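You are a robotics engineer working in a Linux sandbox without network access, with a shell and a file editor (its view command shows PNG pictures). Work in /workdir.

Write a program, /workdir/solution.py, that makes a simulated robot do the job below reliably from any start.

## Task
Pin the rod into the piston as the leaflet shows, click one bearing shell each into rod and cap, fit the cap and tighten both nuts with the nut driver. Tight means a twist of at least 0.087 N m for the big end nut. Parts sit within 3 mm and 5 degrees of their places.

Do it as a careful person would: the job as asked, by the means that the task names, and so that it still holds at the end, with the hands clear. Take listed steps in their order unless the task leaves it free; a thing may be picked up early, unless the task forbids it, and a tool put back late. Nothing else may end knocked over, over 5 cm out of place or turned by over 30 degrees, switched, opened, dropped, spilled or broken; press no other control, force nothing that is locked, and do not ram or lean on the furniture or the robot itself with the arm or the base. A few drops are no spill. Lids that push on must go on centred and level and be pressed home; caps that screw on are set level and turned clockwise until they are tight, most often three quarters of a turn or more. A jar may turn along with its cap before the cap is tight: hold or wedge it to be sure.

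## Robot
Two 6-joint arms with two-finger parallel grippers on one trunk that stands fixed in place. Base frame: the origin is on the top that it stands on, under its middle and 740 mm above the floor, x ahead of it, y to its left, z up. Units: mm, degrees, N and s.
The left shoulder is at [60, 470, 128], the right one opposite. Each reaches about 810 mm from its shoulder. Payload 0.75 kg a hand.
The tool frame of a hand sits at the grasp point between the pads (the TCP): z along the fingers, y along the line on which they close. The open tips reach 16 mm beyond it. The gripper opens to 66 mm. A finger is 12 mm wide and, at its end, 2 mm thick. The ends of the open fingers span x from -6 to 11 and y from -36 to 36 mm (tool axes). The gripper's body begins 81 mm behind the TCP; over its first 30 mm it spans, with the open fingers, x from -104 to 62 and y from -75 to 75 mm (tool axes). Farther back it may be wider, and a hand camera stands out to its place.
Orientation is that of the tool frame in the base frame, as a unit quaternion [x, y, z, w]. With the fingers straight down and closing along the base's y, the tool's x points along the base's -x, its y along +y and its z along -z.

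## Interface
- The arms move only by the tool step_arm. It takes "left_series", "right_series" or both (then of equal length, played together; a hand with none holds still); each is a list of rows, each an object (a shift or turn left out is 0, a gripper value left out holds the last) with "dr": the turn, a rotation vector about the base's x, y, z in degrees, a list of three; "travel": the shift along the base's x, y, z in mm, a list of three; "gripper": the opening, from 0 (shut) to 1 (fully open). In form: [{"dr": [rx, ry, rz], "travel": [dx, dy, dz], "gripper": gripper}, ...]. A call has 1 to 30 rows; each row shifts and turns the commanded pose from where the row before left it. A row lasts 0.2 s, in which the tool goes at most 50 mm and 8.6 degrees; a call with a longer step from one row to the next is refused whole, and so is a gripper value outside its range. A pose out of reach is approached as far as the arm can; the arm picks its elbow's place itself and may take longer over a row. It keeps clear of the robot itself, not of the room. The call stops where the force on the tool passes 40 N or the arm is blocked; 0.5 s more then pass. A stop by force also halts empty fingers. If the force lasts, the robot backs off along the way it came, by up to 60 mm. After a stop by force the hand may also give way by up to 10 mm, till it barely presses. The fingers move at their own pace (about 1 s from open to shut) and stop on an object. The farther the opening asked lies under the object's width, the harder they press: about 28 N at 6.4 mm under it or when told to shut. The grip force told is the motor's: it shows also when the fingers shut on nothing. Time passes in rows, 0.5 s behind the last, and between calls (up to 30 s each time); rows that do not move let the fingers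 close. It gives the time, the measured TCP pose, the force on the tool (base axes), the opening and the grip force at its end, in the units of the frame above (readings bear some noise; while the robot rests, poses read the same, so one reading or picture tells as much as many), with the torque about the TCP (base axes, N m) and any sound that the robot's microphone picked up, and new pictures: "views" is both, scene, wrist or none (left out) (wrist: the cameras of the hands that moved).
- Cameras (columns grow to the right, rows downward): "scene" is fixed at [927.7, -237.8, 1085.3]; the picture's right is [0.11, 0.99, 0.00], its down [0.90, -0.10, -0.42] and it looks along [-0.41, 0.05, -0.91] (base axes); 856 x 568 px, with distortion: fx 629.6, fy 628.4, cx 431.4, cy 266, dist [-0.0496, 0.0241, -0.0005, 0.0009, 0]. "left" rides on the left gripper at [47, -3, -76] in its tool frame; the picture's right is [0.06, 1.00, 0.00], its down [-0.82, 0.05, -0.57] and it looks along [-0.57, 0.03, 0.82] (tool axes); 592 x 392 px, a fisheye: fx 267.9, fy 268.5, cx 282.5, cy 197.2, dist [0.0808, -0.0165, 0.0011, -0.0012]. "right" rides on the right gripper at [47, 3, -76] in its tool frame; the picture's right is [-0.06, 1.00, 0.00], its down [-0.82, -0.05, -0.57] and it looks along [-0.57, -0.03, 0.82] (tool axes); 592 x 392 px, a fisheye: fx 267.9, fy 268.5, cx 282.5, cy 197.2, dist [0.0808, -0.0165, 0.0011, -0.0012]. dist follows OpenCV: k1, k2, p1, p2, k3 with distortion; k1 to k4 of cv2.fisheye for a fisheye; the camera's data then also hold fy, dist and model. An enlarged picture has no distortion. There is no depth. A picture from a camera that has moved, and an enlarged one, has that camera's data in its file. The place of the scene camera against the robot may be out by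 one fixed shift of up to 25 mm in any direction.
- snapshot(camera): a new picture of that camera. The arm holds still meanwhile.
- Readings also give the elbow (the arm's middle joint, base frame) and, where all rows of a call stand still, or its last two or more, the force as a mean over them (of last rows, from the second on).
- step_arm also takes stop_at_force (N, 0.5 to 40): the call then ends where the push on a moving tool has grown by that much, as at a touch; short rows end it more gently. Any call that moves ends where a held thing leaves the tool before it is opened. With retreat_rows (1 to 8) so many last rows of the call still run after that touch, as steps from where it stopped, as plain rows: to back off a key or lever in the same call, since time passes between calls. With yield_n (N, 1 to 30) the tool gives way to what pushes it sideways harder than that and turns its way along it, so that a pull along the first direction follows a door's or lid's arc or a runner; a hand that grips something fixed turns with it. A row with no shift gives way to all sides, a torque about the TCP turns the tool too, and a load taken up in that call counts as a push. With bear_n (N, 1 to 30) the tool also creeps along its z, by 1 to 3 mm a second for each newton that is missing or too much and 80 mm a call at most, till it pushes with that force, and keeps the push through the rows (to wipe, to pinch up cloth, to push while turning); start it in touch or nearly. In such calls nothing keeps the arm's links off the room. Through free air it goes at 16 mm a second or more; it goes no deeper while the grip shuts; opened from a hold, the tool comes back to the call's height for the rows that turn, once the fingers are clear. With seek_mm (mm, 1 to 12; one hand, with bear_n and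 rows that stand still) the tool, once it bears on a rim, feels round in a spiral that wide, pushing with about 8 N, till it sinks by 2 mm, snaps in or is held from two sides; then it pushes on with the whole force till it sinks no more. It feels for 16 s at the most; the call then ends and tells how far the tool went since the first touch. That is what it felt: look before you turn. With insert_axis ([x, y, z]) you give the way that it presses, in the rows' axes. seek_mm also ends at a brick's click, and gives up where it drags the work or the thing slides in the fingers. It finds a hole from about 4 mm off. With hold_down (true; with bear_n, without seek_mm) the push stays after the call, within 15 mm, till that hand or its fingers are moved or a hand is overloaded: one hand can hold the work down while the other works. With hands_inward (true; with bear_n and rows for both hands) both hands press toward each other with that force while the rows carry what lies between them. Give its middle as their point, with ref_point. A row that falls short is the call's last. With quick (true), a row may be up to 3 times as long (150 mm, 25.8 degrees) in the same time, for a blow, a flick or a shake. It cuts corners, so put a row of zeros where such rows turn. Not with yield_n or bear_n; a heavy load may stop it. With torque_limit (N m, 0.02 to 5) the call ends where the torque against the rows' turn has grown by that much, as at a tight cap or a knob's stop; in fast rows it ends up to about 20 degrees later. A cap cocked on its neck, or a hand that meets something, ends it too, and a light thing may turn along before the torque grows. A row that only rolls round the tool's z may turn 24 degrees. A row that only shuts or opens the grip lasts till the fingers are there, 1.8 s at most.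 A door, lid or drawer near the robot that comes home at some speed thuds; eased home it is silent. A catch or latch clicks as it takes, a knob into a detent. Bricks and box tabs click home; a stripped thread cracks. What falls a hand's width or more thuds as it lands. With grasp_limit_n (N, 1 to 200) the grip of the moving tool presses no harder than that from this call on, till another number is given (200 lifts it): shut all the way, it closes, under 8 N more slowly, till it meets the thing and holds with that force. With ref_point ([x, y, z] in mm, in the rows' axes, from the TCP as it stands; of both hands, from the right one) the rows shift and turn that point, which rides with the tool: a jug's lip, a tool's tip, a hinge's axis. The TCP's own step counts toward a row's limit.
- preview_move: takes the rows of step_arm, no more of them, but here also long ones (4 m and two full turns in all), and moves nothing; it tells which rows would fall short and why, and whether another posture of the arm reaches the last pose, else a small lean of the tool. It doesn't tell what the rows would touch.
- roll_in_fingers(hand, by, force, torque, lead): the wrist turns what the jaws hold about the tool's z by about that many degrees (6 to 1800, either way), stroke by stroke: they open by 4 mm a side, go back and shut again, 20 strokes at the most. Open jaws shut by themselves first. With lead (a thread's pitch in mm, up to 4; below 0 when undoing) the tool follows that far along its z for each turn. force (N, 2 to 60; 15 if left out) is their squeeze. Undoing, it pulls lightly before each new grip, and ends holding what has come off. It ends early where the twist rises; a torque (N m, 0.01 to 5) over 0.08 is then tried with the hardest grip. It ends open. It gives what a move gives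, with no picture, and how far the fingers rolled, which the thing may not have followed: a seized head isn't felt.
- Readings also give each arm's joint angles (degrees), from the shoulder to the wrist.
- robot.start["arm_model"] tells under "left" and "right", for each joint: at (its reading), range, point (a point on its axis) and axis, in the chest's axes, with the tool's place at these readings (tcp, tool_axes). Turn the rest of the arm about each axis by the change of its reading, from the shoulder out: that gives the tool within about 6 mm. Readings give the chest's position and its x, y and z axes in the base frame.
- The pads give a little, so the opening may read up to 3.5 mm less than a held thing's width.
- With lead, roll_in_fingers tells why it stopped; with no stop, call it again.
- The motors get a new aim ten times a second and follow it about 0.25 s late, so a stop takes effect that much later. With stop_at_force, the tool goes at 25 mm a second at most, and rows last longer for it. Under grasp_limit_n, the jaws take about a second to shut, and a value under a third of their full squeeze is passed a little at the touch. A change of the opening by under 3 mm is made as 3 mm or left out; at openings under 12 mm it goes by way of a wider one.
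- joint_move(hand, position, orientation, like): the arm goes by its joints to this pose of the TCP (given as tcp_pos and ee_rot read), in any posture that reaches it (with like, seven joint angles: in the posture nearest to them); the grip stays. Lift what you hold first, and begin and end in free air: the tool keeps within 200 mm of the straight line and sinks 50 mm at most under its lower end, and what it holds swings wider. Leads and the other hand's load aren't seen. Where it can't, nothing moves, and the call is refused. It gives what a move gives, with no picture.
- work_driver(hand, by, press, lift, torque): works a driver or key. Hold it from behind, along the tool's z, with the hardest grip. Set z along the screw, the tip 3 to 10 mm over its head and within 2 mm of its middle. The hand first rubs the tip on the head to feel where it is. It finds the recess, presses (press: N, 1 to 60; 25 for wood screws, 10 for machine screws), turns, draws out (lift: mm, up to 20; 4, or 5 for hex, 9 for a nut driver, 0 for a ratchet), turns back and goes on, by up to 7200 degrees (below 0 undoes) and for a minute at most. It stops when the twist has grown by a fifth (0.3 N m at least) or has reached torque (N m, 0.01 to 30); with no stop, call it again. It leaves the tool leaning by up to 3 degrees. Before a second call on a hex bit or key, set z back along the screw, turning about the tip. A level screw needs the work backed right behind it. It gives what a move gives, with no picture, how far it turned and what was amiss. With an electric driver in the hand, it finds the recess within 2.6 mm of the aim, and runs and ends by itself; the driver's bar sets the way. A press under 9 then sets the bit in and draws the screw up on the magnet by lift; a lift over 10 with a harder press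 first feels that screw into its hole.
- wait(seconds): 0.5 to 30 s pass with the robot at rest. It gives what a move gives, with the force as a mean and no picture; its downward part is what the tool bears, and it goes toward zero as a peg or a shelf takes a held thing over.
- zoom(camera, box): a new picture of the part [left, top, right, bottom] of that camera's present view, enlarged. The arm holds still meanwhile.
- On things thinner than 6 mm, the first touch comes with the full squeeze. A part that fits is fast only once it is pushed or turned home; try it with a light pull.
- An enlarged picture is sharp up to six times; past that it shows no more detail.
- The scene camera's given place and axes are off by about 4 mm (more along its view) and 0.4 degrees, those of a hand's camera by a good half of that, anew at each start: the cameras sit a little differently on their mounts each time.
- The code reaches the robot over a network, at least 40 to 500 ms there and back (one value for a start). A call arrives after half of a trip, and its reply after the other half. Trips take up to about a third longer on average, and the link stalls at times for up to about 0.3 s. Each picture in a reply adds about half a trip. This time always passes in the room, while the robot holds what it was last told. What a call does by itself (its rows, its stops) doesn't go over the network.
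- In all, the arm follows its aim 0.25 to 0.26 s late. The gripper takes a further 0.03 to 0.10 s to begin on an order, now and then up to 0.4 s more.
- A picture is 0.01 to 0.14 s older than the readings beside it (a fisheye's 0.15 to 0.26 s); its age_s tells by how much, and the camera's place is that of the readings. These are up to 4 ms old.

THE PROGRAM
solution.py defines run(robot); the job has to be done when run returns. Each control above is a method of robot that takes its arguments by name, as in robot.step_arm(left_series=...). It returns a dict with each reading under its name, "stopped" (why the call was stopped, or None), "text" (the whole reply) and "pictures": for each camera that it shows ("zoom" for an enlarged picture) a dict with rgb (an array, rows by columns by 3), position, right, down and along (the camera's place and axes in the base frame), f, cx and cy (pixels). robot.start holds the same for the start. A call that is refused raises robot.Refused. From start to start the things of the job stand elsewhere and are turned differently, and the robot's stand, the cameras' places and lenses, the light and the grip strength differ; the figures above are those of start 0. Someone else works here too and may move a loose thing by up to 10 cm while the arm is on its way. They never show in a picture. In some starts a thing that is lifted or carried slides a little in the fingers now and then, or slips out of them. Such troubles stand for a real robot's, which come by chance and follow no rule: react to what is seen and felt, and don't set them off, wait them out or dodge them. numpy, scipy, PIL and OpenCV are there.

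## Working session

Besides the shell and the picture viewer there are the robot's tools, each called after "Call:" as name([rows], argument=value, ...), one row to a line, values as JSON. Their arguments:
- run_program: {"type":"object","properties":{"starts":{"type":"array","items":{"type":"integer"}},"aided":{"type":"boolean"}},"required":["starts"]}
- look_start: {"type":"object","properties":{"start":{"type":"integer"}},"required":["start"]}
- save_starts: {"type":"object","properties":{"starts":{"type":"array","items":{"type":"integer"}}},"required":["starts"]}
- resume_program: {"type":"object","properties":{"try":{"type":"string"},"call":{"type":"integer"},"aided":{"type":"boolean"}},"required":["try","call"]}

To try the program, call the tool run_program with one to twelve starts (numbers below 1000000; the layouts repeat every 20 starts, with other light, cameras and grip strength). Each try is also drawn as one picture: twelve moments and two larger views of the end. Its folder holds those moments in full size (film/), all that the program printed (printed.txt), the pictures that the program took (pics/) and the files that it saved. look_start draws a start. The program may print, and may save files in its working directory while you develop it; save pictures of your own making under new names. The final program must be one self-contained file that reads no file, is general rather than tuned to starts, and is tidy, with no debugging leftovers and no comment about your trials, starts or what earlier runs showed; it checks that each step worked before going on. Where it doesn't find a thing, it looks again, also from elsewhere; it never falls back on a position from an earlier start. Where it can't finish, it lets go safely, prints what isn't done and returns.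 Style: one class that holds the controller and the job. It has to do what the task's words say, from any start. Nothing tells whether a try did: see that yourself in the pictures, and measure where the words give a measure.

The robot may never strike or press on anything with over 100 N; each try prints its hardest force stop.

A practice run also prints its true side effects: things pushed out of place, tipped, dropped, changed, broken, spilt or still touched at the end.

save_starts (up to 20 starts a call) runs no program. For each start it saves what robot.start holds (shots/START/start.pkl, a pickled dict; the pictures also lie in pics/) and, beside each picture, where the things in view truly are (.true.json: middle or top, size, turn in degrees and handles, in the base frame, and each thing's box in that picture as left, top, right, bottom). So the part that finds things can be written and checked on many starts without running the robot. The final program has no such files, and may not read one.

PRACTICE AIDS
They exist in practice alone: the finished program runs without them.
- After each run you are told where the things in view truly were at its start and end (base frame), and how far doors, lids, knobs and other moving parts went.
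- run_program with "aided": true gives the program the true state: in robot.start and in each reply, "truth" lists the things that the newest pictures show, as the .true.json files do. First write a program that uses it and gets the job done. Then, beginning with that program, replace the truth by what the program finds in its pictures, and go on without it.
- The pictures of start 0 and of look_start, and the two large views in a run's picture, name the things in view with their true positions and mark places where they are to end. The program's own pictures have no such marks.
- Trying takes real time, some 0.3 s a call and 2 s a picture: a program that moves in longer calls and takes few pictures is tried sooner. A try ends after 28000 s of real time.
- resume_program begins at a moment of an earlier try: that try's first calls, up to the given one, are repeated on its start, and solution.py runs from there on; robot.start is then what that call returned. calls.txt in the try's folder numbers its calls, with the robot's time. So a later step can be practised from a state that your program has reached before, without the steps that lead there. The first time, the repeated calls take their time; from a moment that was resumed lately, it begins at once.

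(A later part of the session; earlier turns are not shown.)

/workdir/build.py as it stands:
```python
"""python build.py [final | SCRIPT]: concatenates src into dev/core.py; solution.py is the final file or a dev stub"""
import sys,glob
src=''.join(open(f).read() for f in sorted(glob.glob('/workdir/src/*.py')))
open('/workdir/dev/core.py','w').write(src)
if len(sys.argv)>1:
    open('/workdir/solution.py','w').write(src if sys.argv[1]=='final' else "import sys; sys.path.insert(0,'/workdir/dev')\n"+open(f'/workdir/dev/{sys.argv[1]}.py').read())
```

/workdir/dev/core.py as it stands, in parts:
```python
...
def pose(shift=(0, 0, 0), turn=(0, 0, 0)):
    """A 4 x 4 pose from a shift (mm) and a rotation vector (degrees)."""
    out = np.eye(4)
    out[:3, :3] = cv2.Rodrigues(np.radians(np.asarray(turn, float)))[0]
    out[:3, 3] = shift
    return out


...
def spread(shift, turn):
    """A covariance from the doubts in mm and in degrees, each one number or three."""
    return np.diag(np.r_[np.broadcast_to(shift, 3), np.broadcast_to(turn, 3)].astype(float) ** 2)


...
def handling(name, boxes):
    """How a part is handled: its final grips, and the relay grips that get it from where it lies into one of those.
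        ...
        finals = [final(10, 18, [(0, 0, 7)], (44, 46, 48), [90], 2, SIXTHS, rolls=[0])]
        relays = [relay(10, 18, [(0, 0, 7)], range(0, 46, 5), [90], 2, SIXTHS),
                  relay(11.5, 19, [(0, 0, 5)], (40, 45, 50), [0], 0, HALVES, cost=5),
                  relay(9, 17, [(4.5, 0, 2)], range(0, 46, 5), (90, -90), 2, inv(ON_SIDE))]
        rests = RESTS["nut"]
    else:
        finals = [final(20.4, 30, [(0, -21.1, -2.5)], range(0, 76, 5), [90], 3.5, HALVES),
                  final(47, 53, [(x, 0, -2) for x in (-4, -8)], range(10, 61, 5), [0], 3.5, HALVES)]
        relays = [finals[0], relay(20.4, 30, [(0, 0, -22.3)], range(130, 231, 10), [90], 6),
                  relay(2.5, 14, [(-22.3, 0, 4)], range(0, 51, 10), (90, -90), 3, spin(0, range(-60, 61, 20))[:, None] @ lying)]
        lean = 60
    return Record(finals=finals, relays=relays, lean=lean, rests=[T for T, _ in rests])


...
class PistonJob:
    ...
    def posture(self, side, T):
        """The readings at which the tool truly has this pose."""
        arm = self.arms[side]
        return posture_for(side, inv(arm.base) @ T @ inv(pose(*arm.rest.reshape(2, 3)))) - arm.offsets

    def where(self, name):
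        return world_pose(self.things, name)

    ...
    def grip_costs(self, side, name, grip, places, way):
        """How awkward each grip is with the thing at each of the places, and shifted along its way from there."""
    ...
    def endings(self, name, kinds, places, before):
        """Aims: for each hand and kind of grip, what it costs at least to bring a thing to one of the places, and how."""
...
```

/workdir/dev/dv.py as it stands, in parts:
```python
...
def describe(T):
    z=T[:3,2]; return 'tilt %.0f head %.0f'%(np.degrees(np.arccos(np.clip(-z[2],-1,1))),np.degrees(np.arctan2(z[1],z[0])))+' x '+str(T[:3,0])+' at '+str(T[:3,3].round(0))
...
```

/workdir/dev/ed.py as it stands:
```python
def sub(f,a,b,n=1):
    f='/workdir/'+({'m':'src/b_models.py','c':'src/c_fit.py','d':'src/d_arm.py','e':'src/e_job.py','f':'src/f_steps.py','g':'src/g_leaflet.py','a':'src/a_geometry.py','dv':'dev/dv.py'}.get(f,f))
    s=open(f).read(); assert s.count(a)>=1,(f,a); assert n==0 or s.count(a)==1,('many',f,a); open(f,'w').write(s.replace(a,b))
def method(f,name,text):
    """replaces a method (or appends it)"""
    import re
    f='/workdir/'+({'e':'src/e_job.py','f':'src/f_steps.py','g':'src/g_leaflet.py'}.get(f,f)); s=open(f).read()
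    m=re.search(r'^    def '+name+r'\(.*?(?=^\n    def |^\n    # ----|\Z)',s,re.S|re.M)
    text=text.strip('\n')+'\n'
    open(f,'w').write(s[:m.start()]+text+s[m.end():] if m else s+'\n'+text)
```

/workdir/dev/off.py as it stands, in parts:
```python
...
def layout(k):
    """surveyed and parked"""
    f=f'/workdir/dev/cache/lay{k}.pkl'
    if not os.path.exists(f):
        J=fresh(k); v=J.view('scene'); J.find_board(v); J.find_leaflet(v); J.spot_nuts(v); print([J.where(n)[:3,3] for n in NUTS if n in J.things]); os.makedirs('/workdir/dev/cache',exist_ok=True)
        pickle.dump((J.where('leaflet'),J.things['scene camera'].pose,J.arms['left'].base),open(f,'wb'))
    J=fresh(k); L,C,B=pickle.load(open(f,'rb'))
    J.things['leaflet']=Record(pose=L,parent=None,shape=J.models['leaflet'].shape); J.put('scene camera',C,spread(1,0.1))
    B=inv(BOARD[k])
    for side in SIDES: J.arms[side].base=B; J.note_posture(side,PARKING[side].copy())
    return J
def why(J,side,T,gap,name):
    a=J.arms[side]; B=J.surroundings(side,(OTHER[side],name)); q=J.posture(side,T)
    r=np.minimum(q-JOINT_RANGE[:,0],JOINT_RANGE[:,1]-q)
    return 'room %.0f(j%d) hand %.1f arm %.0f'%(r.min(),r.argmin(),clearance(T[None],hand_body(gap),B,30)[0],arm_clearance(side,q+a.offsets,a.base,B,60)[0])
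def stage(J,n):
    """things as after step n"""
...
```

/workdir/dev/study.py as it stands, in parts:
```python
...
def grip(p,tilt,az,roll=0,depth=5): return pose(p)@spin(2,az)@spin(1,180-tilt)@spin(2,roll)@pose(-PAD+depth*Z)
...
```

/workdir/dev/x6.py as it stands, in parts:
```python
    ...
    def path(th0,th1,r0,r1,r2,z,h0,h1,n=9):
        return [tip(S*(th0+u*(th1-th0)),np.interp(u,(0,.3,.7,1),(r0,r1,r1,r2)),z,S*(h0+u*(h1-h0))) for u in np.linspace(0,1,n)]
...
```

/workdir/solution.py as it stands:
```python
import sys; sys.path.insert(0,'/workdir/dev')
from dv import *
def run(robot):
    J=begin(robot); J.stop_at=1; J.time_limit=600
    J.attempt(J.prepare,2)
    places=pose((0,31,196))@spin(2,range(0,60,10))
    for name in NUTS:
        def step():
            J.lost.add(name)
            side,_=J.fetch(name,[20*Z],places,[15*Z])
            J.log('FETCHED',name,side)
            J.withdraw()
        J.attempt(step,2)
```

```bash
cd /workdir/dev; cat > /tmp/p20.py <<'E'
import sys; sys.path.insert(0,'/workdir/dev')
from off import *
k=int(sys.argv[1]); J=layout(k); stage(J,3); J.put('shell 2',np.eye(4),spread(1,1),'rod')
name='shell 1'; how=J.handling[name]
places=J.where('cap')@pose(9*Z)@HALVES
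for aim in J.endings(name,itertools.product(SIDES,how.finals),places,[33*Z]):
    k=aim.costs.argmin(); T=places[aim.best[k]]@aim.grip.poses[k]
    print('end',aim.side,aim.grip.width,round(aim.costs.min(),1),describe(T),J.posture(aim.side,T).round(),why(J,aim.side,T,round(aim.grip.gap),name))
for side,g in itertools.product(SIDES,how.relays+how.finals[1:]):
    c=J.grip_costs(side,name,g,[J.where(name)],[25*Z])[0]; T=J.where(name)@g.poses[c.argmin()]
    print('take',side,g.width,round(c.min(),1),describe(T),J.posture(side,T).round(),why(J,side,T,round(g.gap),name))
E
python /tmp/p20.py 16
```

```text
end left 20.4 1.9 tilt 20 head 90 x [-0.    0.94  0.34] at [-70. 131.  65.] [-66.  40.  63.  -7.  96. -21.] room 7(j0) hand 5.2 arm 51
end left 47 0.9 tilt 15 head 180 x [-0.97 -0.    0.26] at [-56. 160.  66.] [-62.  18.  98. -17.  60. -99.] room 11(j0) hand 3.0 arm 60
end right 20.4 1.3 tilt 25 head 90 x [-0.   -0.91 -0.42] at [-70. 137.  67.] [ 63.  34.  75.  26.  65. -82.] room 10(j0) hand 5.2 arm 45
end right 47 209.8 tilt 10 head 180 x [ 0.98 -0.   -0.17] at [-63. 160.  68.] [  72.   55.   32.    5.  102. -152.] room -1(j2) hand 3.3 arm -9
take left 20.4 22962.4 tilt 0 head 90 x [-0. -1. -0.] at [  60. -288.   56.] [-49.  70.  11.  -0.  99. 176.] room -22(j2) hand 9.5 arm 23
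take left 20.4 47107.8 tilt 150 head 90 x [ 0.    0.87 -0.5 ] at [  60. -278.   17.] [ -49.   96.   11. -177.  137.    5.] room -32(j1) hand -57.1 arm -86
take left 2.5 22962.4 tilt 90 head 0 x [ 0.   -0.5   0.87] at [  43. -288.   32.] [-63.  85.  11.  88. 108. 114.] room -22(j2) hand -56.1 arm -18
take left 47 22962.4 tilt 10 head 0 x [0.98 0.   0.17] at [  51. -270.   56.] [-52.  70.  11.  10. 100.  84.] room -22(j2) hand 3.4 arm 8
take right 20.4 22962.4 tilt 0 head 90 x [-0. -1. -0.] at [  60. -288.   56.] [  28.   67.   11.    0.  101. -107.] room -22(j2) hand 9.5 arm -10
take right 20.4 53514.8 tilt 130 head 90 x [ 0.    0.64 -0.77] at [  60. -280.   20.] [ 17.  98.  11. 126. 124. -87.] room -34(j1) hand -58.0 arm -88
take right 2.5 105.0 tilt 114 head -33 x [ 0.64  0.59 -0.49] at [  44. -280.   25.] [  35.   64.   87. -159.   87. -134.] room -0(j1) hand -59.1 arm -88
take right 47 0.5 tilt 25 head 0 x [-0.91  0.   -0.42] at [  50. -270.   57.] [ 27.  42.  62.   9.  52. -22.] room 22(j1) hand 3.8 arm 18
```

View /workdir/shots/16/pics/000_scene.png

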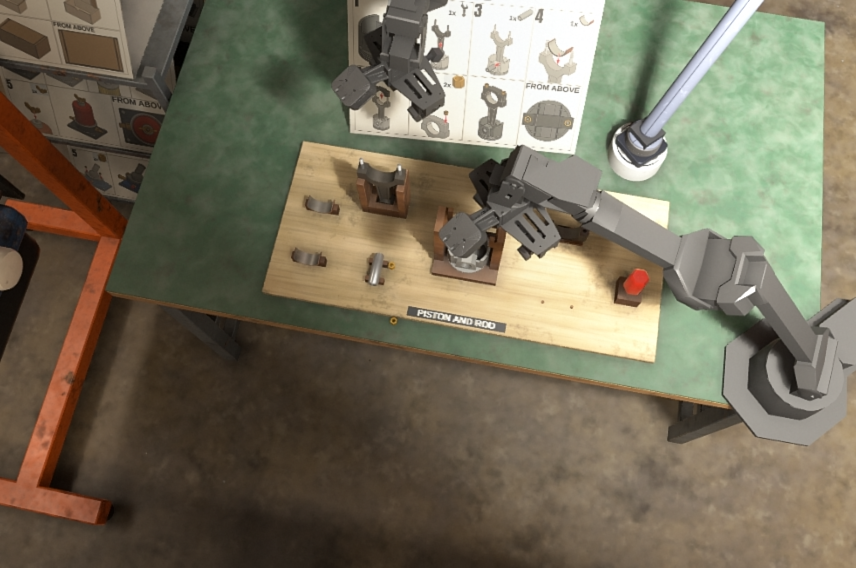

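```bash
cd /workdir/dev; python - <<'E'
from ed import *
sub('e',"relays = [finals[0], relay(20.4, 30, [(0, 0, -22.3)]","relays = [*finals, relay(20.4, 30, [(0, 0, -22.3)]")
E
cd ..; python build.py; cd dev; time python dry.py 1-12 16 v 2>&1 | cut -c1-200 | grep -v "^travel" | tail -50
```

```text
=== STEP 1 turning the piston's open side to the robot
choose piston rs 22.5 4.2 tilt 56 head 29 x [-0.49 -0.27 -0.83] at [-25.  24.  72.] 0.1s
choose piston rs 18.9 4.2 tilt 50 head 77 x [-0.14 -0.63 -0.77] at [ -99. -257.   72.] 0.0s
choose piston rd 7.5 4.2 tilt 56 head 94 x [ 0.04 -0.56 -0.83] at [-137.   56.   72.] 0.0s
=== STEP 2 setting the rod into the piston
choose rod rh 8.1 20 tilt 10 head -90 x [ 0.    0.98 -0.17] at [ -70. -147.  137.] 0.4s
choose rod ld 1.6 21 tilt 68 head -141 x [-0.35 -0.15  0.92] at [-87. -84. 262.] 0.1s
=== STEP 3 putting the pin in
choose pin rh 47.5 18 tilt 28 head 43 x [-0.94  0.12 -0.32] at [  59. -155.   47.] 12.7s
choose pin lh 13.9 56 tilt 54 head -126 x [-0.33 -0.48  0.81] at [  3. -99. 220.] 2.2s
choose pin rd 2.6 18 tilt 100 head 63 x [-0.89  0.45  0.02] at [  20. -102.  251.] 2.1s
=== STEP 4 pushing the pin home
=== STEP 5 clicking a shell into the rod
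choose shell 2 rh 8.4 20.4 tilt 0 head -90 x [-0. -1.  0.] at [ -40. -246.   56.] 0.4s
choose shell 2 ld 4.6 20.4 tilt 44 head -71 x [ 0.65  0.65 -0.39] at [123. -38. 238.] 0.1s
=== STEP 6 clicking a shell into the cap
choose shell 1 rh 15.8 47 tilt 25 head 0 x [-0.91  0.   -0.42] at [  50. -270.   57.] 12.6s
choose shell 1 lh 8.3 20.4 tilt 102 head -127 x [ 0.68 -0.34  0.65] at [ -2.   4. 246.] 0.1s
choose shell 1 rd 2.1 20.4 tilt 75 head 57 x [-0.73  0.27 -0.63] at [-32. -34. 256.] 0.1s
=== STEP 7 fitting the cap
choose cap rh 9.1 20 tilt 15 head 90 x [-0.    0.97  0.26] at [-70. 125.  48.] 0.3s
choose cap ld 2.0 20 tilt 111 head -120 x [0.44 0.14 0.89] at [106.  25. 268.] 0.1s
=== STEP 8 starting the nut 2
choose nut 2 NONE 0.0 0.1s
shift nut 2 [ 136.97 -104.58    0.  ]
choose pinch left 9.6 tilt 25 head -124 x [-0.97  0.08  0.22] at [ 143. -100.   19.] y [-0.    0.93 -0.36] [-38.  63.  29. -17.  70. -78.]
choose pinch right 350.5 tilt 48 head 1 x [-0.57  0.55 -0.61] at [ 129. -108.   21.] y [0.36 0.83 0.42] [44. 46. 70.  5. 15. 28.]
shifted True [ 49.6  230.59  15.  ]
choose nut 2 ld 4.3 10 tilt 44 head -156 x [ 0.66  0.29 -0.69] at [ 56. 234.  34.] 0.1s
arc left tilt 44 head -65 x [-0.3   0.65 -0.69] at [-3.  7. 19.] 120.0
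=== STEP 9 starting the nut 1
choose nut 1 NONE 0.0 0.1s
shift nut 1 [  44.34 -126.5    15.  ]
choose pinch left 8.5 tilt 42 head -140 x [-0.15 -0.8   0.58] at [  52. -119.   32.] y [-0.84  0.41  0.34] [ -42.   63.   33.  -38.   61. -146.]
choose pinch right 11.5 tilt 13 head 12 x [-0.38  0.92 -0.04] at [  43. -130.   34.] y [0.9  0.38 0.22] [41. 45. 59.  4. 64. 62.]
shifted True [ 61.03 247.    15.  ]
choose nut 1 ld 4.5 10 tilt 44 head -159 x [ 0.67  0.26 -0.69] at [ 68. 250.  34.] 0.1s
arc left tilt 44 head -45 x [-0.51  0.51 -0.69] at [-5.  5. 19.] 115.0
=== STEP 10 tightening the nut 2
choose driver ld 3.8 30.5 tilt 55 head 150 x [ 0.5  -0.29 -0.82] at [ 23. 278.  74.] 0.1s
arc left tilt 50 head -65 x [-0.27  0.58 -0.77] at [-1.  3. 62.] 115.0
=== STEP 11 tightening the nut 1
choose driver ld 3.3 30.5 tilt 55 head -155 x [ 0.52  0.24 -0.82] at [  4.  33. 255.] 0.3s
arc right tilt 50 head 80 x [-0.11 -0.63 -0.77] at [-1. -3. 62.] 120.0
=== STEP 12 putting the driver back
choose driver ld 4.0 30.5 tilt 55 head -130 x [ 0.37  0.44 -0.82] at [  3. -28. 249.] 0.3s
The rod is pinned into the piston, both shells and the cap are in, and both nuts are tight.
16 done 65s len 36.8 piston rs 22.5 | piston rs 18.9 | piston rd 7.5 | rod rh 8.1 | rod ld 1.6 | pin rh 47.5 | pin lh 13.9 | pin rd 2.6 | shell 2 rh 8.4 | shell 2 ld 4.6 | shell 1 rh 15.8 | shell 1 lh
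real	1m5.854s
user	1m1.894s
sys	0m4.134s
```

```bash
cd /workdir; python build.py full; cat solution.py
```

```text
import sys; sys.path.insert(0,'/workdir/dev')
from dv import *
def run(robot):
    begin(robot).run()
```

Call:
run_program(starts=[47,31,55,76])

```text
start 47: the program ran to its end; ended at 1862 s after 1120 calls; force stops 0; side effects: none; picture: runs/061_start47/film.png
truly, at the start (base frame, mm): forged piston rod middle [485.0, -130.0, 100.0], turned 90.0 degrees; wrist pin middle [615.0, -120.0, 35.0], turned 90.0 degrees; big end cap middle [485.0, 190.0, 34.0], turned 90.0 degrees; bearing shell middle [615.0, -240.0, 35.0], turned 90.0 degrees; bearing shell middle [515.0, -240.0, 35.0], turned 90.0 degrees; big end nut middle [523.0, -93.0, 20.0], turned 108.0 degrees; big end nut middle [419.0, 111.0, 20.0], turned 164.0 degrees; piston leaflet middle [245.0, 112.0, 133.0], turned 92.0 degrees; mailer leaflet middle [233.0, -860.0, 173.0], turned 90.0 degrees; cylinder head leaflet middle [27.0, -860.0, 173.0], turned 90.0 degrees; piston parts board middle [535.0, 30.0, 81.0], turned 90.0 degrees; slipper piston middle [555.0, 30.0, 41.0], turned 90.0 degrees; stubby nut driver middle [575.0, 310.0, 64.0], turned 90.0 degrees
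truly, at the end (base frame, mm): forged piston rod middle [560.0, 26.0, 113.0], turned 89.0 degrees; big end cap middle [561.0, 25.0, 180.0], turned 89.0 degrees; bearing shell middle [561.0, 25.0, 177.0], turned -91.0 degrees; bearing shell middle [560.0, 26.0, 154.0], turned 89.0 degrees; big end nut middle [559.0, -6.0, 193.0], turned 94.0 degrees; big end nut middle [560.0, 56.0, 194.0], turned -117.0 degrees; piston leaflet middle [245.0, 112.0, 133.0], turned 92.0 degrees; stubby nut driver middle [579.0, 306.0, 64.0], turned 90.0 degrees
Trouble: the fingers missed the rod.
Trouble: the shell 1 slipped out of the fingers.
The rod is pinned into the piston, both shells and the cap are in, and both nuts are tight.

start 31: the program ran to its end; ended at 1345 s after 946 calls; force stops 0; side effects: none; picture: runs/061_start31/film.png
truly, at the start (base frame, mm): forged piston rod middle [435.0, -230.0, 100.0], turned 90.0 degrees; wrist pin middle [565.0, -220.0, 35.0], turned 90.0 degrees; big end cap middle [435.0, 90.0, 34.0], turned 90.0 degrees; bearing shell middle [565.0, -340.0, 35.0], turned 90.0 degrees; bearing shell middle [465.0, -340.0, 35.0], turned 90.0 degrees; big end nut middle [531.0, 128.0, 20.0], turned 174.0 degrees; big end nut middle [644.0, 152.0, 5.0], turned 46.0 degrees; mailer leaflet middle [184.0, -960.0, 173.0], turned 90.0 degrees; stubby nut driver middle [525.0, 210.0, 64.0], turned 90.0 degrees; slipper piston middle [505.0, -70.0, 41.0], turned 90.0 degrees; piston leaflet middle [164.0, -115.0, 133.0], turned 90.0 degrees; piston parts board middle [485.0, -70.0, 81.0], turned 90.0 degrees; cylinder head leaflet middle [-22.0, -960.0, 173.0], turned 90.0 degrees
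truly, at the end (base frame, mm): forged piston rod middle [505.0, -70.0, 113.0], turned 90.0 degrees; big end cap middle [505.0, -69.0, 180.0], turned -90.0 degrees; bearing shell middle [505.0, -69.0, 177.0], turned -90.0 degrees; bearing shell middle [505.0, -70.0, 154.0], turned 89.0 degrees; big end nut middle [505.0, -101.0, 194.0], turned 154.0 degrees; big end nut middle [505.0, -39.0, 194.0], turned 39.0 degrees; stubby nut driver middle [524.0, 210.0, 64.0], turned 74.0 degrees; piston leaflet middle [164.0, -115.0, 133.0], turned 90.0 degrees
Trouble: the fingers missed the nut 1.
The rod is pinned into the piston, both shells and the cap are in, and both nuts are tight.

start 55: the program ran to its end; ended at 1318 s after 931 calls; force stops 0; side effects: none; picture: runs/061_start55/film.png
truly, at the start (base frame, mm): forged piston rod middle [435.0, -180.0, 100.0], turned 90.0 degrees; wrist pin middle [565.0, -170.0, 35.0], turned 90.0 degrees; big end cap middle [435.0, 140.0, 34.0], turned 90.0 degrees; bearing shell middle [565.0, -290.0, 35.0], turned 90.0 degrees; bearing shell middle [465.0, -290.0, 35.0], turned 90.0 degrees; big end nut middle [385.0, 1.0, 20.0], turned -99.0 degrees; big end nut middle [599.0, -18.0, 20.0], turned -78.0 degrees; piston leaflet middle [177.0, 22.0, 133.0], turned 95.0 degrees; slipper piston middle [505.0, -20.0, 41.0], turned 90.0 degrees; piston parts board middle [485.0, -20.0, 81.0], turned 90.0 degrees; stubby nut driver middle [525.0, 260.0, 64.0], turned 90.0 degrees
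truly, at the end (base frame, mm): forged piston rod middle [507.0, -21.0, 113.0], turned 90.0 degrees; wrist pin middle [506.0, -22.0, 46.0], turned -90.0 degrees; big end cap middle [507.0, -21.0, 180.0], turned -91.0 degrees; bearing shell middle [507.0, -21.0, 177.0], turned -91.0 degrees; bearing shell middle [507.0, -21.0, 154.0], turned 91.0 degrees; big end nut middle [507.0, 10.0, 193.0], turned -83.0 degrees; big end nut middle [506.0, -52.0, 194.0], turned -82.0 degrees; stubby nut driver middle [526.0, 259.0, 64.0], turned -178.0 degrees; piston leaflet middle [177.0, 22.0, 133.0], turned 95.0 degrees
The rod is pinned into the piston, both shells and the cap are in, and both nuts are tight.

start 76: the simulator could not run this start; take another
```

```bash
cd /workdir; ls runs | tail -6; for s in 47 31 55 76; do echo "--- $s"; grep -E "=== STEP|TROUBLE|SOUND|STOP|FAIL|rediscover|located|inspect|shift|follow_board" runs/061_start$s/log.txt | cut -c1-170; done
```

```text
060_start15
060_start16
060_start7
061_start31
061_start47
061_start55
--- 47
[0 t0] === STEP 0 finding the parts
[30 t53] === STEP 1 turning the piston's open side to the robot
[84 t138] look right FAIL piston:0.58/351 board:0.93/84 0.9s
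[86 t138] follow_board [ 0.1   0.49 -0.   -0.   -0.   -0.03]
[87 t138] rediscover piston True [ 2.03  0.42 -0.42 -0.5  -0.59 -4.45] 1.5s
[119 t192] === STEP 2 setting the rod into the piston
[153 t251] TROUBLE Unfinished('the fingers missed the rod') grasp:1748 < hand_over:1814 < fetch:1972 < set_rod:2143 < logged:70
[161 t263] follow_board [ 0.06 -0.32  0.    0.    0.   -0.  ]
[224 t356] === STEP 3 putting the pin in
[298 t482] === STEP 4 pushing the pin home
[302 t492] look left FAIL piston:0.24/110 board:0.90/240 pin:0.85/74 0.7s
[304 t492] follow_board [ 0.04 -0.3  -0.    0.   -0.    0.01]
[317 t508] look left FAIL piston:0.16/88 board:0.04/8 pin:0.34/20 0.6s
[319 t508] follow_board [ 4.47 -3.72 -0.    0.    0.   -0.02]
[319 t508] look left FAIL piston:0.75/409 board:0.94/188 pin:0.37/22 1.1s
[345 t541] === STEP 5 clicking a shell into the rod
[369 t582] look right scene FAIL shell 2:0.52/171 board:0.94/995 rod:0.91/600 1.4s
[371 t582] follow_board [-0.09 -0.02 -0.    0.   -0.   -0.03]
[372 t582] rediscover shell 2 True [ 0.19  1.28 -1.79 -4.44 -0.19 -0.43] 0.8s
[400 t625] SOUND heard: snap 'snap'
[405 t629] === STEP 6 clicking a shell into the cap
[425 t665] TROUBLE Unfinished('the shell 1 slipped out of the fingers') miss_thing:1139 < take_in:1134 < take_in:19 < pause:1315 < look:1394
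[426 t666] STOP stopped (right hand): the held thing left the tool; the commanded pose is now the measured one
[433 t677] follow_board [ 0.02 -0.3  -0.    0.    0.    0.  ]
[439 t685] rediscover shell 1 False  2.0s
[439 t685] inspect shell 1 [  63. -271.   62.]
[443 t695] rediscover shell 1 False  0.3s
[443 t695] rediscover shell 1 True [ 43.94  -1.26 -51.99  -0.72  86.95  14.16] 0.2s
[443 t695] located shell 1 [ 107.52 -274.66   23.95   -3.72   86.77   11.01]
[504 t795] SOUND heard: snap 'snap'
[509 t799] === STEP 7 fitting the cap
[566 t883] === STEP 8 starting the nut 1
[566 t883] inspect nut 1 [-138.   80.   20.]
[571 t900] rediscover nut 1 True [  1.06   1.65   0.04  -0.     0.07 -16.46] 0.5s
[571 t900] located nut 1 [-136.94   81.15   15.04   -0.      0.07  -16.46]
[615 t957] === STEP 9 starting the nut 2
[615 t957] inspect nut 2 [ -32. -126.   20.]
[619 t970] rediscover nut 2 True [ -0.51   2.38   0.06  -0.06  -0.   -12.09] 0.4s
[619 t970] located nut 2 [ -32.01 -123.62   15.06   -0.06   -0.    -12.09]
[619 t970] shift nut 2 [ -32.01 -123.62   15.06]
[650 t1028] shifted True [ -79.62 -256.15   15.06]
[650 t1028] inspect nut 2 [ -80. -256.   20.]
[654 t1036] rediscover nut 2 True [  1.06   1.63  -0.01   0.07   0.04 -15.88] 0.5s
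[654 t1036] located nut 2 [ -77.78 -255.52   15.05    0.02    0.02  -54.06]
[720 t1128] === STEP 10 tightening the nut 1
[873 t1434] === STEP 11 tightening the nut 2
[1068 t1805] === STEP 12 putting the driver back
--- 31
[0 t0] === STEP 0 finding the parts
[30 t46] === STEP 1 turning the piston's open side to the robot
[114 t154] === STEP 2 setting the rod into the piston
[192 t250] === STEP 3 putting the pin in
[263 t346] === STEP 4 pushing the pin home
[290 t371] === STEP 5 clicking a shell into the rod
[340 t438] SOUND heard: snap 'snap'
[345 t441] === STEP 6 clicking a shell into the cap
[415 t538] SOUND heard: snap 'snap'
[420 t540] === STEP 7 fitting the cap
[475 t612] === STEP 8 starting the nut 1
[475 t612] inspect nut 1 [138. 224.   4.]
[480 t627] rediscover nut 1 True [  0.63  -1.87   0.05  -0.05   0.01 -13.61] 0.5s
[480 t627] located nut 1 [138.63 221.63   0.05  -0.05   0.01 -13.61]
[480 t627] shift nut 1 [138.63 221.63   0.05]
[506 t656] TROUBLE Unfinished('the fingers missed the nut 1') grasp:1748 < shift:2000 < shift:90 < fetch:1962 < start_nut:2335
[514 t666] follow_board [-0.58 -0.17 -0.   -0.    0.    0.08]
[515 t666] inspect nut 1 [139. 223.   5.]
[519 t676] rediscover nut 1 True [ 4.22 -8.29 -0.16  0.23  0.09 39.24] 0.4s
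[519 t676] located nut 1 [140.7  213.45   0.05  -0.04   0.02  25.83]
[519 t676] shift nut 1 [140.7  213.45   0.05]
[543 t708] shifted True [-23.97 119.54  15.05]
[543 t708] inspect nut 1 [-24. 120.  20.]
[547 t716] rediscover nut 1 True [-1.74 -1.61 -0.04 -0.    0.02 -8.29] 0.5s
[547 t716] located nut 1 [-25.54 117.76  15.01  -0.04   0.04  -2.34]
[587 t758] === STEP 9 starting the nut 2
[587 t758] inspect nut 2 [ 26. 200.  20.]
[591 t767] rediscover nut 2 True [ 0.11 -1.15  0.04 -0.04 -0.07 -6.68] 0.4s
[591 t767] located nut 2 [ 25.61 198.35  15.04  -0.04  -0.07  -6.68]
[659 t849] === STEP 10 tightening the nut 1
[799 t1097] === STEP 11 tightening the nut 2
[909 t1299] === STEP 12 putting the driver back
--- 55
[0 t0] === STEP 0 finding the parts
[30 t43] === STEP 1 turning the piston's open side to the robot
[115 t146] === STEP 2 setting the rod into the piston
[193 t247] === STEP 3 putting the pin in
[239 t322] look left FAIL pin:0.89/158 board:0.95/186 piston:0.59/166 0.3s
[241 t322] follow_board [-0.14 -0.52 -0.01  0.    0.    0.02]
[268 t348] === STEP 4 pushing the pin home
[271 t351] look left FAIL pin:0.97/88 board:0.84/228 piston:0.26/117 0.6s
[273 t351] follow_board [ 0.04 -0.04 -0.01  0.    0.    0.01]
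[283 t361] === STEP 5 clicking a shell into the rod
[334 t430] SOUND heard: snap 'snap'
[339 t432] === STEP 6 clicking a shell into the cap
[412 t534] SOUND heard: snap 'snap'
[417 t537] === STEP 7 fitting the cap
[475 t610] === STEP 8 starting the nut 2
[475 t610] inspect nut 2 [-123.   20.   20.]
[480 t622] rediscover nut 2 True [ 3.3   2.09  0.04 -0.   -0.03 20.57] 0.5s
[480 t622] located nut 2 [-119.7    21.59   15.04   -0.     -0.03   20.57]
[546 t686] === STEP 9 starting the nut 1
[546 t686] inspect nut 1 [92. -2. 20.]
[551 t702] rediscover nut 1 True [ 2.54  3.91  0.02 -0.   -0.07 41.34] 0.6s
[551 t702] located nut 1 [94.04  2.41 15.02 -0.   -0.07 41.34]
[551 t702] shift nut 1 [94.04  2.41 15.02]
[581 t742] shifted True [   4.64 -260.25   15.02]
[581 t742] inspect nut 1 [   5. -260.   20.]
[585 t747] rediscover nut 1 True [1.79 1.53 0.02 0.03 0.01 6.89] 0.5s
[585 t747] located nut 1 [   4.31 -257.92   15.04    0.02   -0.04   64.32]
[627 t790] === STEP 10 tightening the nut 2
[766 t1038] === STEP 11 tightening the nut 1
[880 t1260] STOP stopped in row 4 (right hand): the held thing left the tool; the commanded pose is now the measured one
[885 t1266] STOP stopped in row 4 (right hand): the held thing left the tool; the commanded pose is now the measured one
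[892 t1273] === STEP 12 putting the driver back
--- 76grep: runs/061_start76/log.txt: No such file or directory
```

```bash
cd /workdir; awk '/STEP 11/,/STEP 12/' runs/061_start55/log.txt | grep -v "^\[[0-9]* t[0-9]*\]       " | tail -42 | cut -c1-170; echo; awk '/STEP 4/,/STEP 5/' runs/061_start47/log.txt | cut -c1-190
```

```text
[818 t1089] arc right tilt 60 head 105 x [ 0.13 -0.48 -0.87] at [ 1. -4. 61.] 120.0
[819 t1093] travel right tilt 59 head 104 x [ 0.13 -0.5  -0.86] at [ 10. -62. 277.] 0.1s
[822 t1094] look right scene ok rod:0.80/96 cap:0.88/454 board:0.85/802 driver:0.81/337 0.2s
[822 t1094]    offset driver [-2.58 -1.63 -0.29  0.62 -0.75 -2.37]
[827 t1106] stroke 120.0 gap 28.1
[829 t1114] stroke 120.0 gap 27.4
[831 t1122] stroke 120.0 gap 27.4
[833 t1130] stroke 120.0 gap 27.4
[836 t1131] look right scene ok rod:0.90/96 cap:0.88/440 board:0.84/779 driver:0.82/324 0.2s
[838 t1141] stroke 120.0 gap 27.4
[840 t1149] stroke 120.0 gap 27.4
[842 t1157] stroke 120.0 gap 27.4
[844 t1165] stroke 120.0 gap 27.4
[847 t1166] look right scene ok rod:0.88/86 cap:0.91/456 board:0.83/763 driver:0.81/325 0.2s
[847 t1166]    offset driver [ 0.16 -0.11  0.02  0.01 -0.02  0.94]
[849 t1175] stroke 120.0 gap 27.4
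[851 t1184] stroke 120.0 gap 27.4
[853 t1192] stroke 120.0 gap 27.3
[855 t1200] stroke 120.0 gap 27.4
[858 t1201] look right scene ok rod:0.90/94 cap:0.89/454 board:0.84/773 driver:0.81/321 0.2s
[858 t1201]    offset driver [ 0.04  0.21 -0.06 -0.01 -0.04 -1.13]
[860 t1211] stroke 120.0 gap 27.3
[862 t1219] stroke 120.0 gap 27.4
[864 t1227] stroke 120.0 gap 27.4
[866 t1236] stroke 120.0 gap 27.3
[869 t1237] look right scene ok rod:0.91/95 cap:0.88/451 board:0.83/757 driver:0.84/329 0.2s
[869 t1237]    offset driver [0.01 0.   0.01 0.04 0.02 0.77]
[871 t1246] stroke 120.0 gap 27.4
[874 t1247] look right scene ok rod:0.90/96 cap:0.90/452 board:0.84/764 driver:0.82/325 0.2s
[874 t1247]    offset driver [ 0.05 -0.05 -0.04  0.04  0.06  0.32]
[876 t1253] stroke 40 gap 27.4
[879 t1254] look right scene ok rod:0.88/96 cap:0.90/450 board:0.83/764 driver:0.75/319 1.4s
[879 t1254]    offset driver [ 0.31 -0.02  0.02 -0.01 -0.04  4.44]
[880 t1260] STOP stopped in row 4 (right hand): the held thing left the tool; the commanded pose is now the measured one
[881 t1261] stroke 40 gap 27.4
[884 t1262] look right scene ok rod:0.91/84 cap:0.90/402 board:0.84/745 driver:0.77/297 0.2s
[885 t1266] STOP stopped in row 4 (right hand): the held thing left the tool; the commanded pose is now the measured one
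[886 t1268] stroke 40 gap 27.4
[889 t1269] look right scene ok rod:0.94/95 cap:0.90/405 board:0.83/747 driver:0.77/314 0.2s
[891 t1272] fingers right 44 -> 44.5 force 0.1
[892 t1273] checkpoint s12
[892 t1273] === STEP 12 putting the driver back

[298 t482] === STEP 4 pushing the pin home
[300 t490] travel left tilt 34 head -18 x [ 0.79 -0.26  0.56] at [-69.   4.  54.] 0.3s
[302 t492] look left FAIL piston:0.24/110 board:0.90/240 pin:0.85/74 0.7s
[304 t492] look scene ok board:0.95/1274 0.1s
[304 t492] follow_board [ 0.04 -0.3  -0.    0.   -0.    0.01]
[304 t492] look left ok piston:0.76/355 board:0.90/245 pin:0.97/91 0.2s
[304 t492]       pin [ 1.65  0.09  0.09  0.   -0.03  0.05]
[304 t492]       piston [-1.23  0.55  0.18 -0.08 -0.2   0.12]
[307 t498] settle left 0.80 in 3
[308 t499]    push [3. 0. 0.] miss [-1.21 -2.17 -0.2 ] at [-47.97  -2.09  42.96] F [-10.3, 10.4, -0.3]
[309 t500]    push [3.83 0.   0.  ] miss [-1.48 -2.43  0.85] at [-46.93  -2.35  44.01] F [-11.0, 9.7, 0.8]
[310 t501]    push [4.85 0.   0.  ] miss [-2.42 -3.49 -0.  ] at [-46.82  -3.41  43.16] F [-2.9, -2.6, 1.9]
[311 t502]    push [6.53 0.   0.  ] miss [ 4.25  5.63 -1.49] at [-40.06   5.71  41.68] F [2.3, -5.1, -4.7]
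[312 t504]    push [5.53 0.   0.  ] miss [5.13 8.48 2.5 ] at [-32.45   8.56  45.67] F [-18.1, 17.9, 5.6]
[313 t505]    push [4.53 0.   0.  ] miss [1.91 5.06 2.05] at [-28.88   5.14  45.21] F [-18.3, 18.3, 5.2]
[317 t508] look left FAIL piston:0.16/88 board:0.04/8 pin:0.34/20 0.6s
[317 t508]       pin [ 0.98 -0.   -0.   -0.   -0.   -0.  ]
[319 t508] look scene ok board:0.95/1276 0.1s
[319 t508] follow_board [ 4.47 -3.72 -0.    0.    0.   -0.02]
[319 t508] look left FAIL piston:0.75/409 board:0.94/188 pin:0.37/22 1.1s
[319 t508]       pin [ 1.2   0.01  0.    0.   -0.    0.  ]
[319 t508]       piston [ 1.36 -0.11 -0.06  0.02  0.05  0.25]
[328 t522] settle left 2.23 in 9
[329 t523]    push [3. 0. 0.] miss [1.13 0.89 0.76] at [-32.1    0.97  43.93] F [8.3, -13.4, -1.4]
[330 t524]    push [2.24 0.   0.  ] miss [-1.03 -1.04  0.62] at [-31.82  -0.97  43.78] F [-13.1, 11.1, 0.6]
[331 t526]    push [2.95 0.   0.  ] miss [-1.17 -2.33  0.12] at [-31.97  -2.25  43.28] F [-3.6, -2.2, 1.9]
[332 t527]    push [3.77 0.   0.  ] miss [-1.15 -0.6  -0.34] at [-31.94  -0.52  42.83] F [5.9, -13.2, -1.9]
[333 t528]    push [4.56 0.   0.  ] miss [-1.19 -0.6   0.13] at [-31.98  -0.53  43.29] F [0.4, -6.2, -3.0]
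[334 t529]    push [5.38 0.   0.  ] miss [-1.07 -2.21  1.17] at [-31.86  -2.13  44.33] F [-14.6, 10.9, 0.6]
[335 t530]    push [6.17 0.   0.  ] miss [-1.18 -2.41  0.74] at [-31.97  -2.33  43.9 ] F [-5.8, 0.3, 2.5]
[336 t531]    push [7.01 0.   0.  ] miss [-1.19 -1.03 -0.04] at [-31.98  -0.96  43.12] F [-0.2, -6.9, -3.5]
[337 t532]    push [7.85 0.   0.  ] miss [-1.21 -0.94  0.13] at [-32.01  -0.86  43.29] F [-0.6, -6.7, -4.0]
[338 t533]    push [8.69 0.   0.  ] miss [-0.95 -0.68  0.69] at [-31.74  -0.6   43.85] F [-1.1, -8.1, -2.6]
[339 t534]    push [9.35 0.   0.  ] miss [-1.03 -2.01  1.32] at [-31.82  -1.93  44.48] F [-5.8, -3.1, 3.7]
[340 t536]    push [10.09  0.    0.  ] miss [-0.94 -1.96  1.59] at [-31.73  -1.88  44.75] F [-19.1, 11.3, -0.1]
[341 t537]    push [10.75  0.    0.  ] miss [-1.03 -2.19  0.05] at [-31.82  -2.11  43.21] F [-7.6, -1.1, 3.1]
[345 t541] look left ok piston:0.77/404 board:0.89/171 pin:0.97/59 0.2s
[345 t541]       pin [-1.62  0.   -0.   -0.    0.01  0.  ]
[345 t541]       piston [-0.66 -0.53 -0.07  0.02  0.02 -1.35]
[345 t541] checkpoint s5
[345 t541] === STEP 5 clicking a shell into the rod
```

```bash
cd /workdir; awk '/STEP 2/,/STEP 3/' runs/061_start47/log.txt | cut -c1-190 | head -50; awk '/STEP 8/,/TROUBLE/' runs/061_start31/log.txt | cut -c1-190 | head -50
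```

```text
[119 t192] === STEP 2 setting the rod into the piston
[119 t192] choose rod rh 46.7 20 tilt 35 head 90 x [-0.   -0.82 -0.57] at [ -70. -178.  136.] 3.3s
[120 t202] travel right tilt 35 head 91 x [ 0.   -0.82 -0.57] at [ -70. -202.  168.] 0.5s
[122 t203] look right ok pin:0.73/38 board:0.84/423 piston:0.61/20 driver:1.00/10 rod:0.90/145 0.0s
[124 t205] look right ok board:0.86/614 rod:0.94/261 0.1s
[127 t209] look right ok board:0.82/531 rod:0.89/223 0.0s
[129 t211] settle right 0.66 in 2
[133 t216] settle right 0.56 in 3
[134 t217] fingers right 0 -> 19.9 force 23.7
[140 t223] look right ok board:0.88/529 rod:0.85/251 0.1s
[141 t232] travel right tilt 30 head 15 x [-0.87  0.   -0.49] at [-164. -147.  204.] 1.7s
[143 t239] travel left tilt 64 head -89 x [ 0.11 -0.43  0.89] at [-153.  -94.  179.] 0.0s
[145 t241] look left ok board:0.36/54 rod:0.91/426 0.3s
[145 t241]       rod [ 0.11 -0.15 -0.48 -1.08 -0.22 -0.15]
[145 t241]       left [ 2.34 -1.95  0.65  0.27  0.38  2.19]
[148 t244] look left ok board:0.33/68 rod:0.90/387 0.0s
[150 t247] settle left 0.40 in 2
[152 t249] settle left 0.58 in 1
[153 t251] fingers left 0 -> 22.5 force 23.9
[153 t251] TROUBLE Unfinished('the fingers missed the rod') grasp:1748 < hand_over:1814 < fetch:1972 < set_rod:2143 < logged:70
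[156 t254] fingers left 30 -> 30.4 force 0.0
[159 t263] travel left tilt 11 head -48 x [-0.9   0.39 -0.17] at [-256.  322.  341.] 0.0s
[161 t263] look scene ok board:0.93/1300 0.0s
[161 t263] follow_board [ 0.06 -0.32  0.    0.    0.   -0.  ]
[162 t263] choose rod rh 24.4 20 tilt 30 head 15 x [-0.87  0.01 -0.49] at [-164. -147.  206.] 3.0s
[163 t269] travel right tilt 32 head 15 x [-0.86  0.01 -0.51] at [-163. -146.  203.] 0.0s
[165 t277] travel left tilt 58 head -89 x [ 0.11 -0.52  0.85] at [-152.  -92.  178.] 0.0s
[167 t278] look left ok board:0.89/216 rod:0.92/380 0.1s
[167 t278]       rod [-0.41  1.22 -0.75 -1.67  0.2   0.42]
[167 t278]       left [-0.58  0.3  -0.15  0.01 -0.18 -1.31]
[170 t282] look left ok board:0.97/232 rod:0.91/337 0.1s
[176 t289] settle left 0.75 in 6
[180 t294] settle left 0.66 in 3
[181 t295] fingers left 0 -> 21.4 force 23.8
[183 t297] fingers right 29 -> 28.9 force 0.0
[185 t302] travel right tilt 11 head 35 x [-0.91 -0.37 -0.19] at [-253. -384.  338.] 0.1s
[187 t303] look left ok board:0.93/164 rod:0.88/364 0.1s
[187 t303]       rod [ 0.32 -0.36  0.72  0.2  -0.02 -0.27]
[187 t303] choose rod ld 21.2 21 tilt 58 head -90 x [ 0.15 -0.53  0.84] at [-152. -126.  152.] 0.1s
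[190 t320] travel left tilt 65 head 1 x [0.43 0.   0.9 ] at [-13.  -1. 151.] 0.6s
[193 t322] look left scene ok piston:0.85/508 board:0.88/1477 rod:0.90/833 0.3s
[193 t322]       left [-0.76  0.4  -0.12 -0.16 -0.04 -0.45]
[202 t333] settle left 0.66 in 9
[203 t334] advance rod to [ -0.     0.   192.99] short -1.4 off [ 0.53  0.63 -1.39 -0.09  0.14 -0.02]
[204 t336] advance rod to [ -0.     0.   184.99] short -1.3 off [ 0.08 -0.04 -1.27 -0.11  0.1   0.14]
[205 t337] advance rod to [ -0.     0.   177.99] short -0.9 off [-0.14 -0.27 -0.95 -0.06  0.   -0.01]
[206 t338] advance rod to [ -0.     0.   170.99] short -0.2 off [-0.31  0.33 -0.25 -0.01 -0.04  0.1 ]
[208 t339] look left ok piston:0.87/199 board:0.80/278 rod:0.91/318 0.0s
[214 t347] settle left 0.17 in 6
[215 t348] advance rod to [ -0.    0.  164.5] short 2.0 off [ 0.18  0.07  1.96 -0.09 -0.05  0.13]
[475 t612] === STEP 8 starting the nut 1
[475 t612] inspect nut 1 [138. 224.   4.]
[476 t619] travel right tilt 13 head 7 x [-0.86 -0.47 -0.2 ] at [-199. -285.  339.] 0.0s
[477 t626] travel left tilt 23 head -51 x [0.87 0.49 0.07] at [136. 261.  90.] 0.0s
[479 t627] look left ok piston:0.67/35 board:0.92/306 driver:0.91/21 0.0s
[479 t627]       left [-0.15  0.46 -0.73 -0.16  0.08  0.06]
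[480 t627] rediscover nut 1 True [  0.63  -1.87   0.05  -0.05   0.01 -13.61] 0.5s
[480 t627] located nut 1 [138.63 221.63   0.05  -0.05   0.01 -13.61]
[480 t627] choose nut 1 NONE 0.0 0.1s
[480 t627] shift nut 1 [138.63 221.63   0.05]
[480 t627] choose pinch left 10.2 tilt 25 head -66 x [-0.97  0.1  -0.23] at [140. 227.  21.] y [ 0.17  0.92 -0.36] [-23.  63.  29. -18.  68. -16.]
[480 t627] choose pinch right 5915.5 tilt 29 head 57 x [0.76 0.48 0.45] at [134. 215.  18.] y [ 0.6  -0.78 -0.18] [  44.   73.   12.   10.   69. -168.]
[481 t634] travel left tilt 26 head -65 x [-0.97  0.1  -0.24] at [135. 241.  61.] 0.1s
[483 t635] look left ok board:0.97/163 0.0s
[485 t637] look left ok nut 1:0.99/139 board:1.00/16 0.1s
[485 t637]       nut 1 [-0.24  0.7   0.07 -0.09 -0.1   0.26]
[488 t639] look left ok nut 1:1.00/147 board:1.00/12 0.1s
[496 t647] settle left 0.56 in 8
[504 t654] settle left 0.42 in 7
[506 t656] fingers left 0 -> 0.0 force 24.7
[506 t656] TROUBLE Unfinished('the fingers missed the nut 1') grasp:1748 < shift:2000 < shift:90 < fetch:1962 < start_nut:2335
```

```bash
cd /workdir; cat dev/calls.py; cat dev/rec.py; python dev/calls.py runs/061_start55 right 868 891 2>&1 | cut -c1-200
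```

```text
"""python calls.py RUN side [a b]: per-call readings"""
import sys,glob; from rec import load
d=glob.glob(f'/workdir/runs/{sys.argv[1]}*')[0]; s=sys.argv[2]
a,b=(int(sys.argv[3]),int(sys.argv[4])) if len(sys.argv)>3 else (0,1e9)
for n,name,kw,r,dt in load(d):
    if a<=n<=b and s+'_tcp_pos' in r: print(n,name[:6],r['t'],r[s+'_tcp_pos'],'gap',r[s+'_finger_gap'],r[s+'_gripper_force'],'F',r[s+'_ft_force'],'M',r[s+'_moment'],r['stopped'] or '', [l for l in r['text'].split('\n') if 'sound' in l or 'hear' in l])
import pickle, time
class Rec:
    """dev only: records calls and replies"""
    def __init__(s, robot):
        s.r=robot; s.start=robot.start; s.Refused=robot.Refused; s.f=open('calls.pkl','wb'); s.n=0
        s.put('start',{},robot.start,0)
    def put(s,name,kw,r,dt):
        q=dict(r); q['pictures']={c:{k:v for k,v in p.items() if k!='rgb'} for c,p in r.get('pictures',{}).items()}
        pickle.dump((s.n,name,kw,q,dt),s.f); s.f.flush(); s.n+=1
    def __getattr__(s,name):
        def f(**kw):
            t=time.time()
            r=getattr(s.r,name)(**kw); s.put(name,kw,r,time.time()-t); return r
        return f
def load(d):
    out=[]
    with open(d+'/calls.pkl','rb') as f:
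        while True:
            try: out.append(pickle.load(f))
            except EOFError: return out
Traceback (most recent call last):
  File "/workdir/dev/calls.py", line 3, in <module>
    d=glob.glob(f'/workdir/runs/{sys.argv[1]}*')[0]; s=sys.argv[2]
      ~~~~~~~~~~~~~~~~~~~~~~~~~~~~~~~~~~~~~~~~~~^^^
IndexError: list index out of range
```

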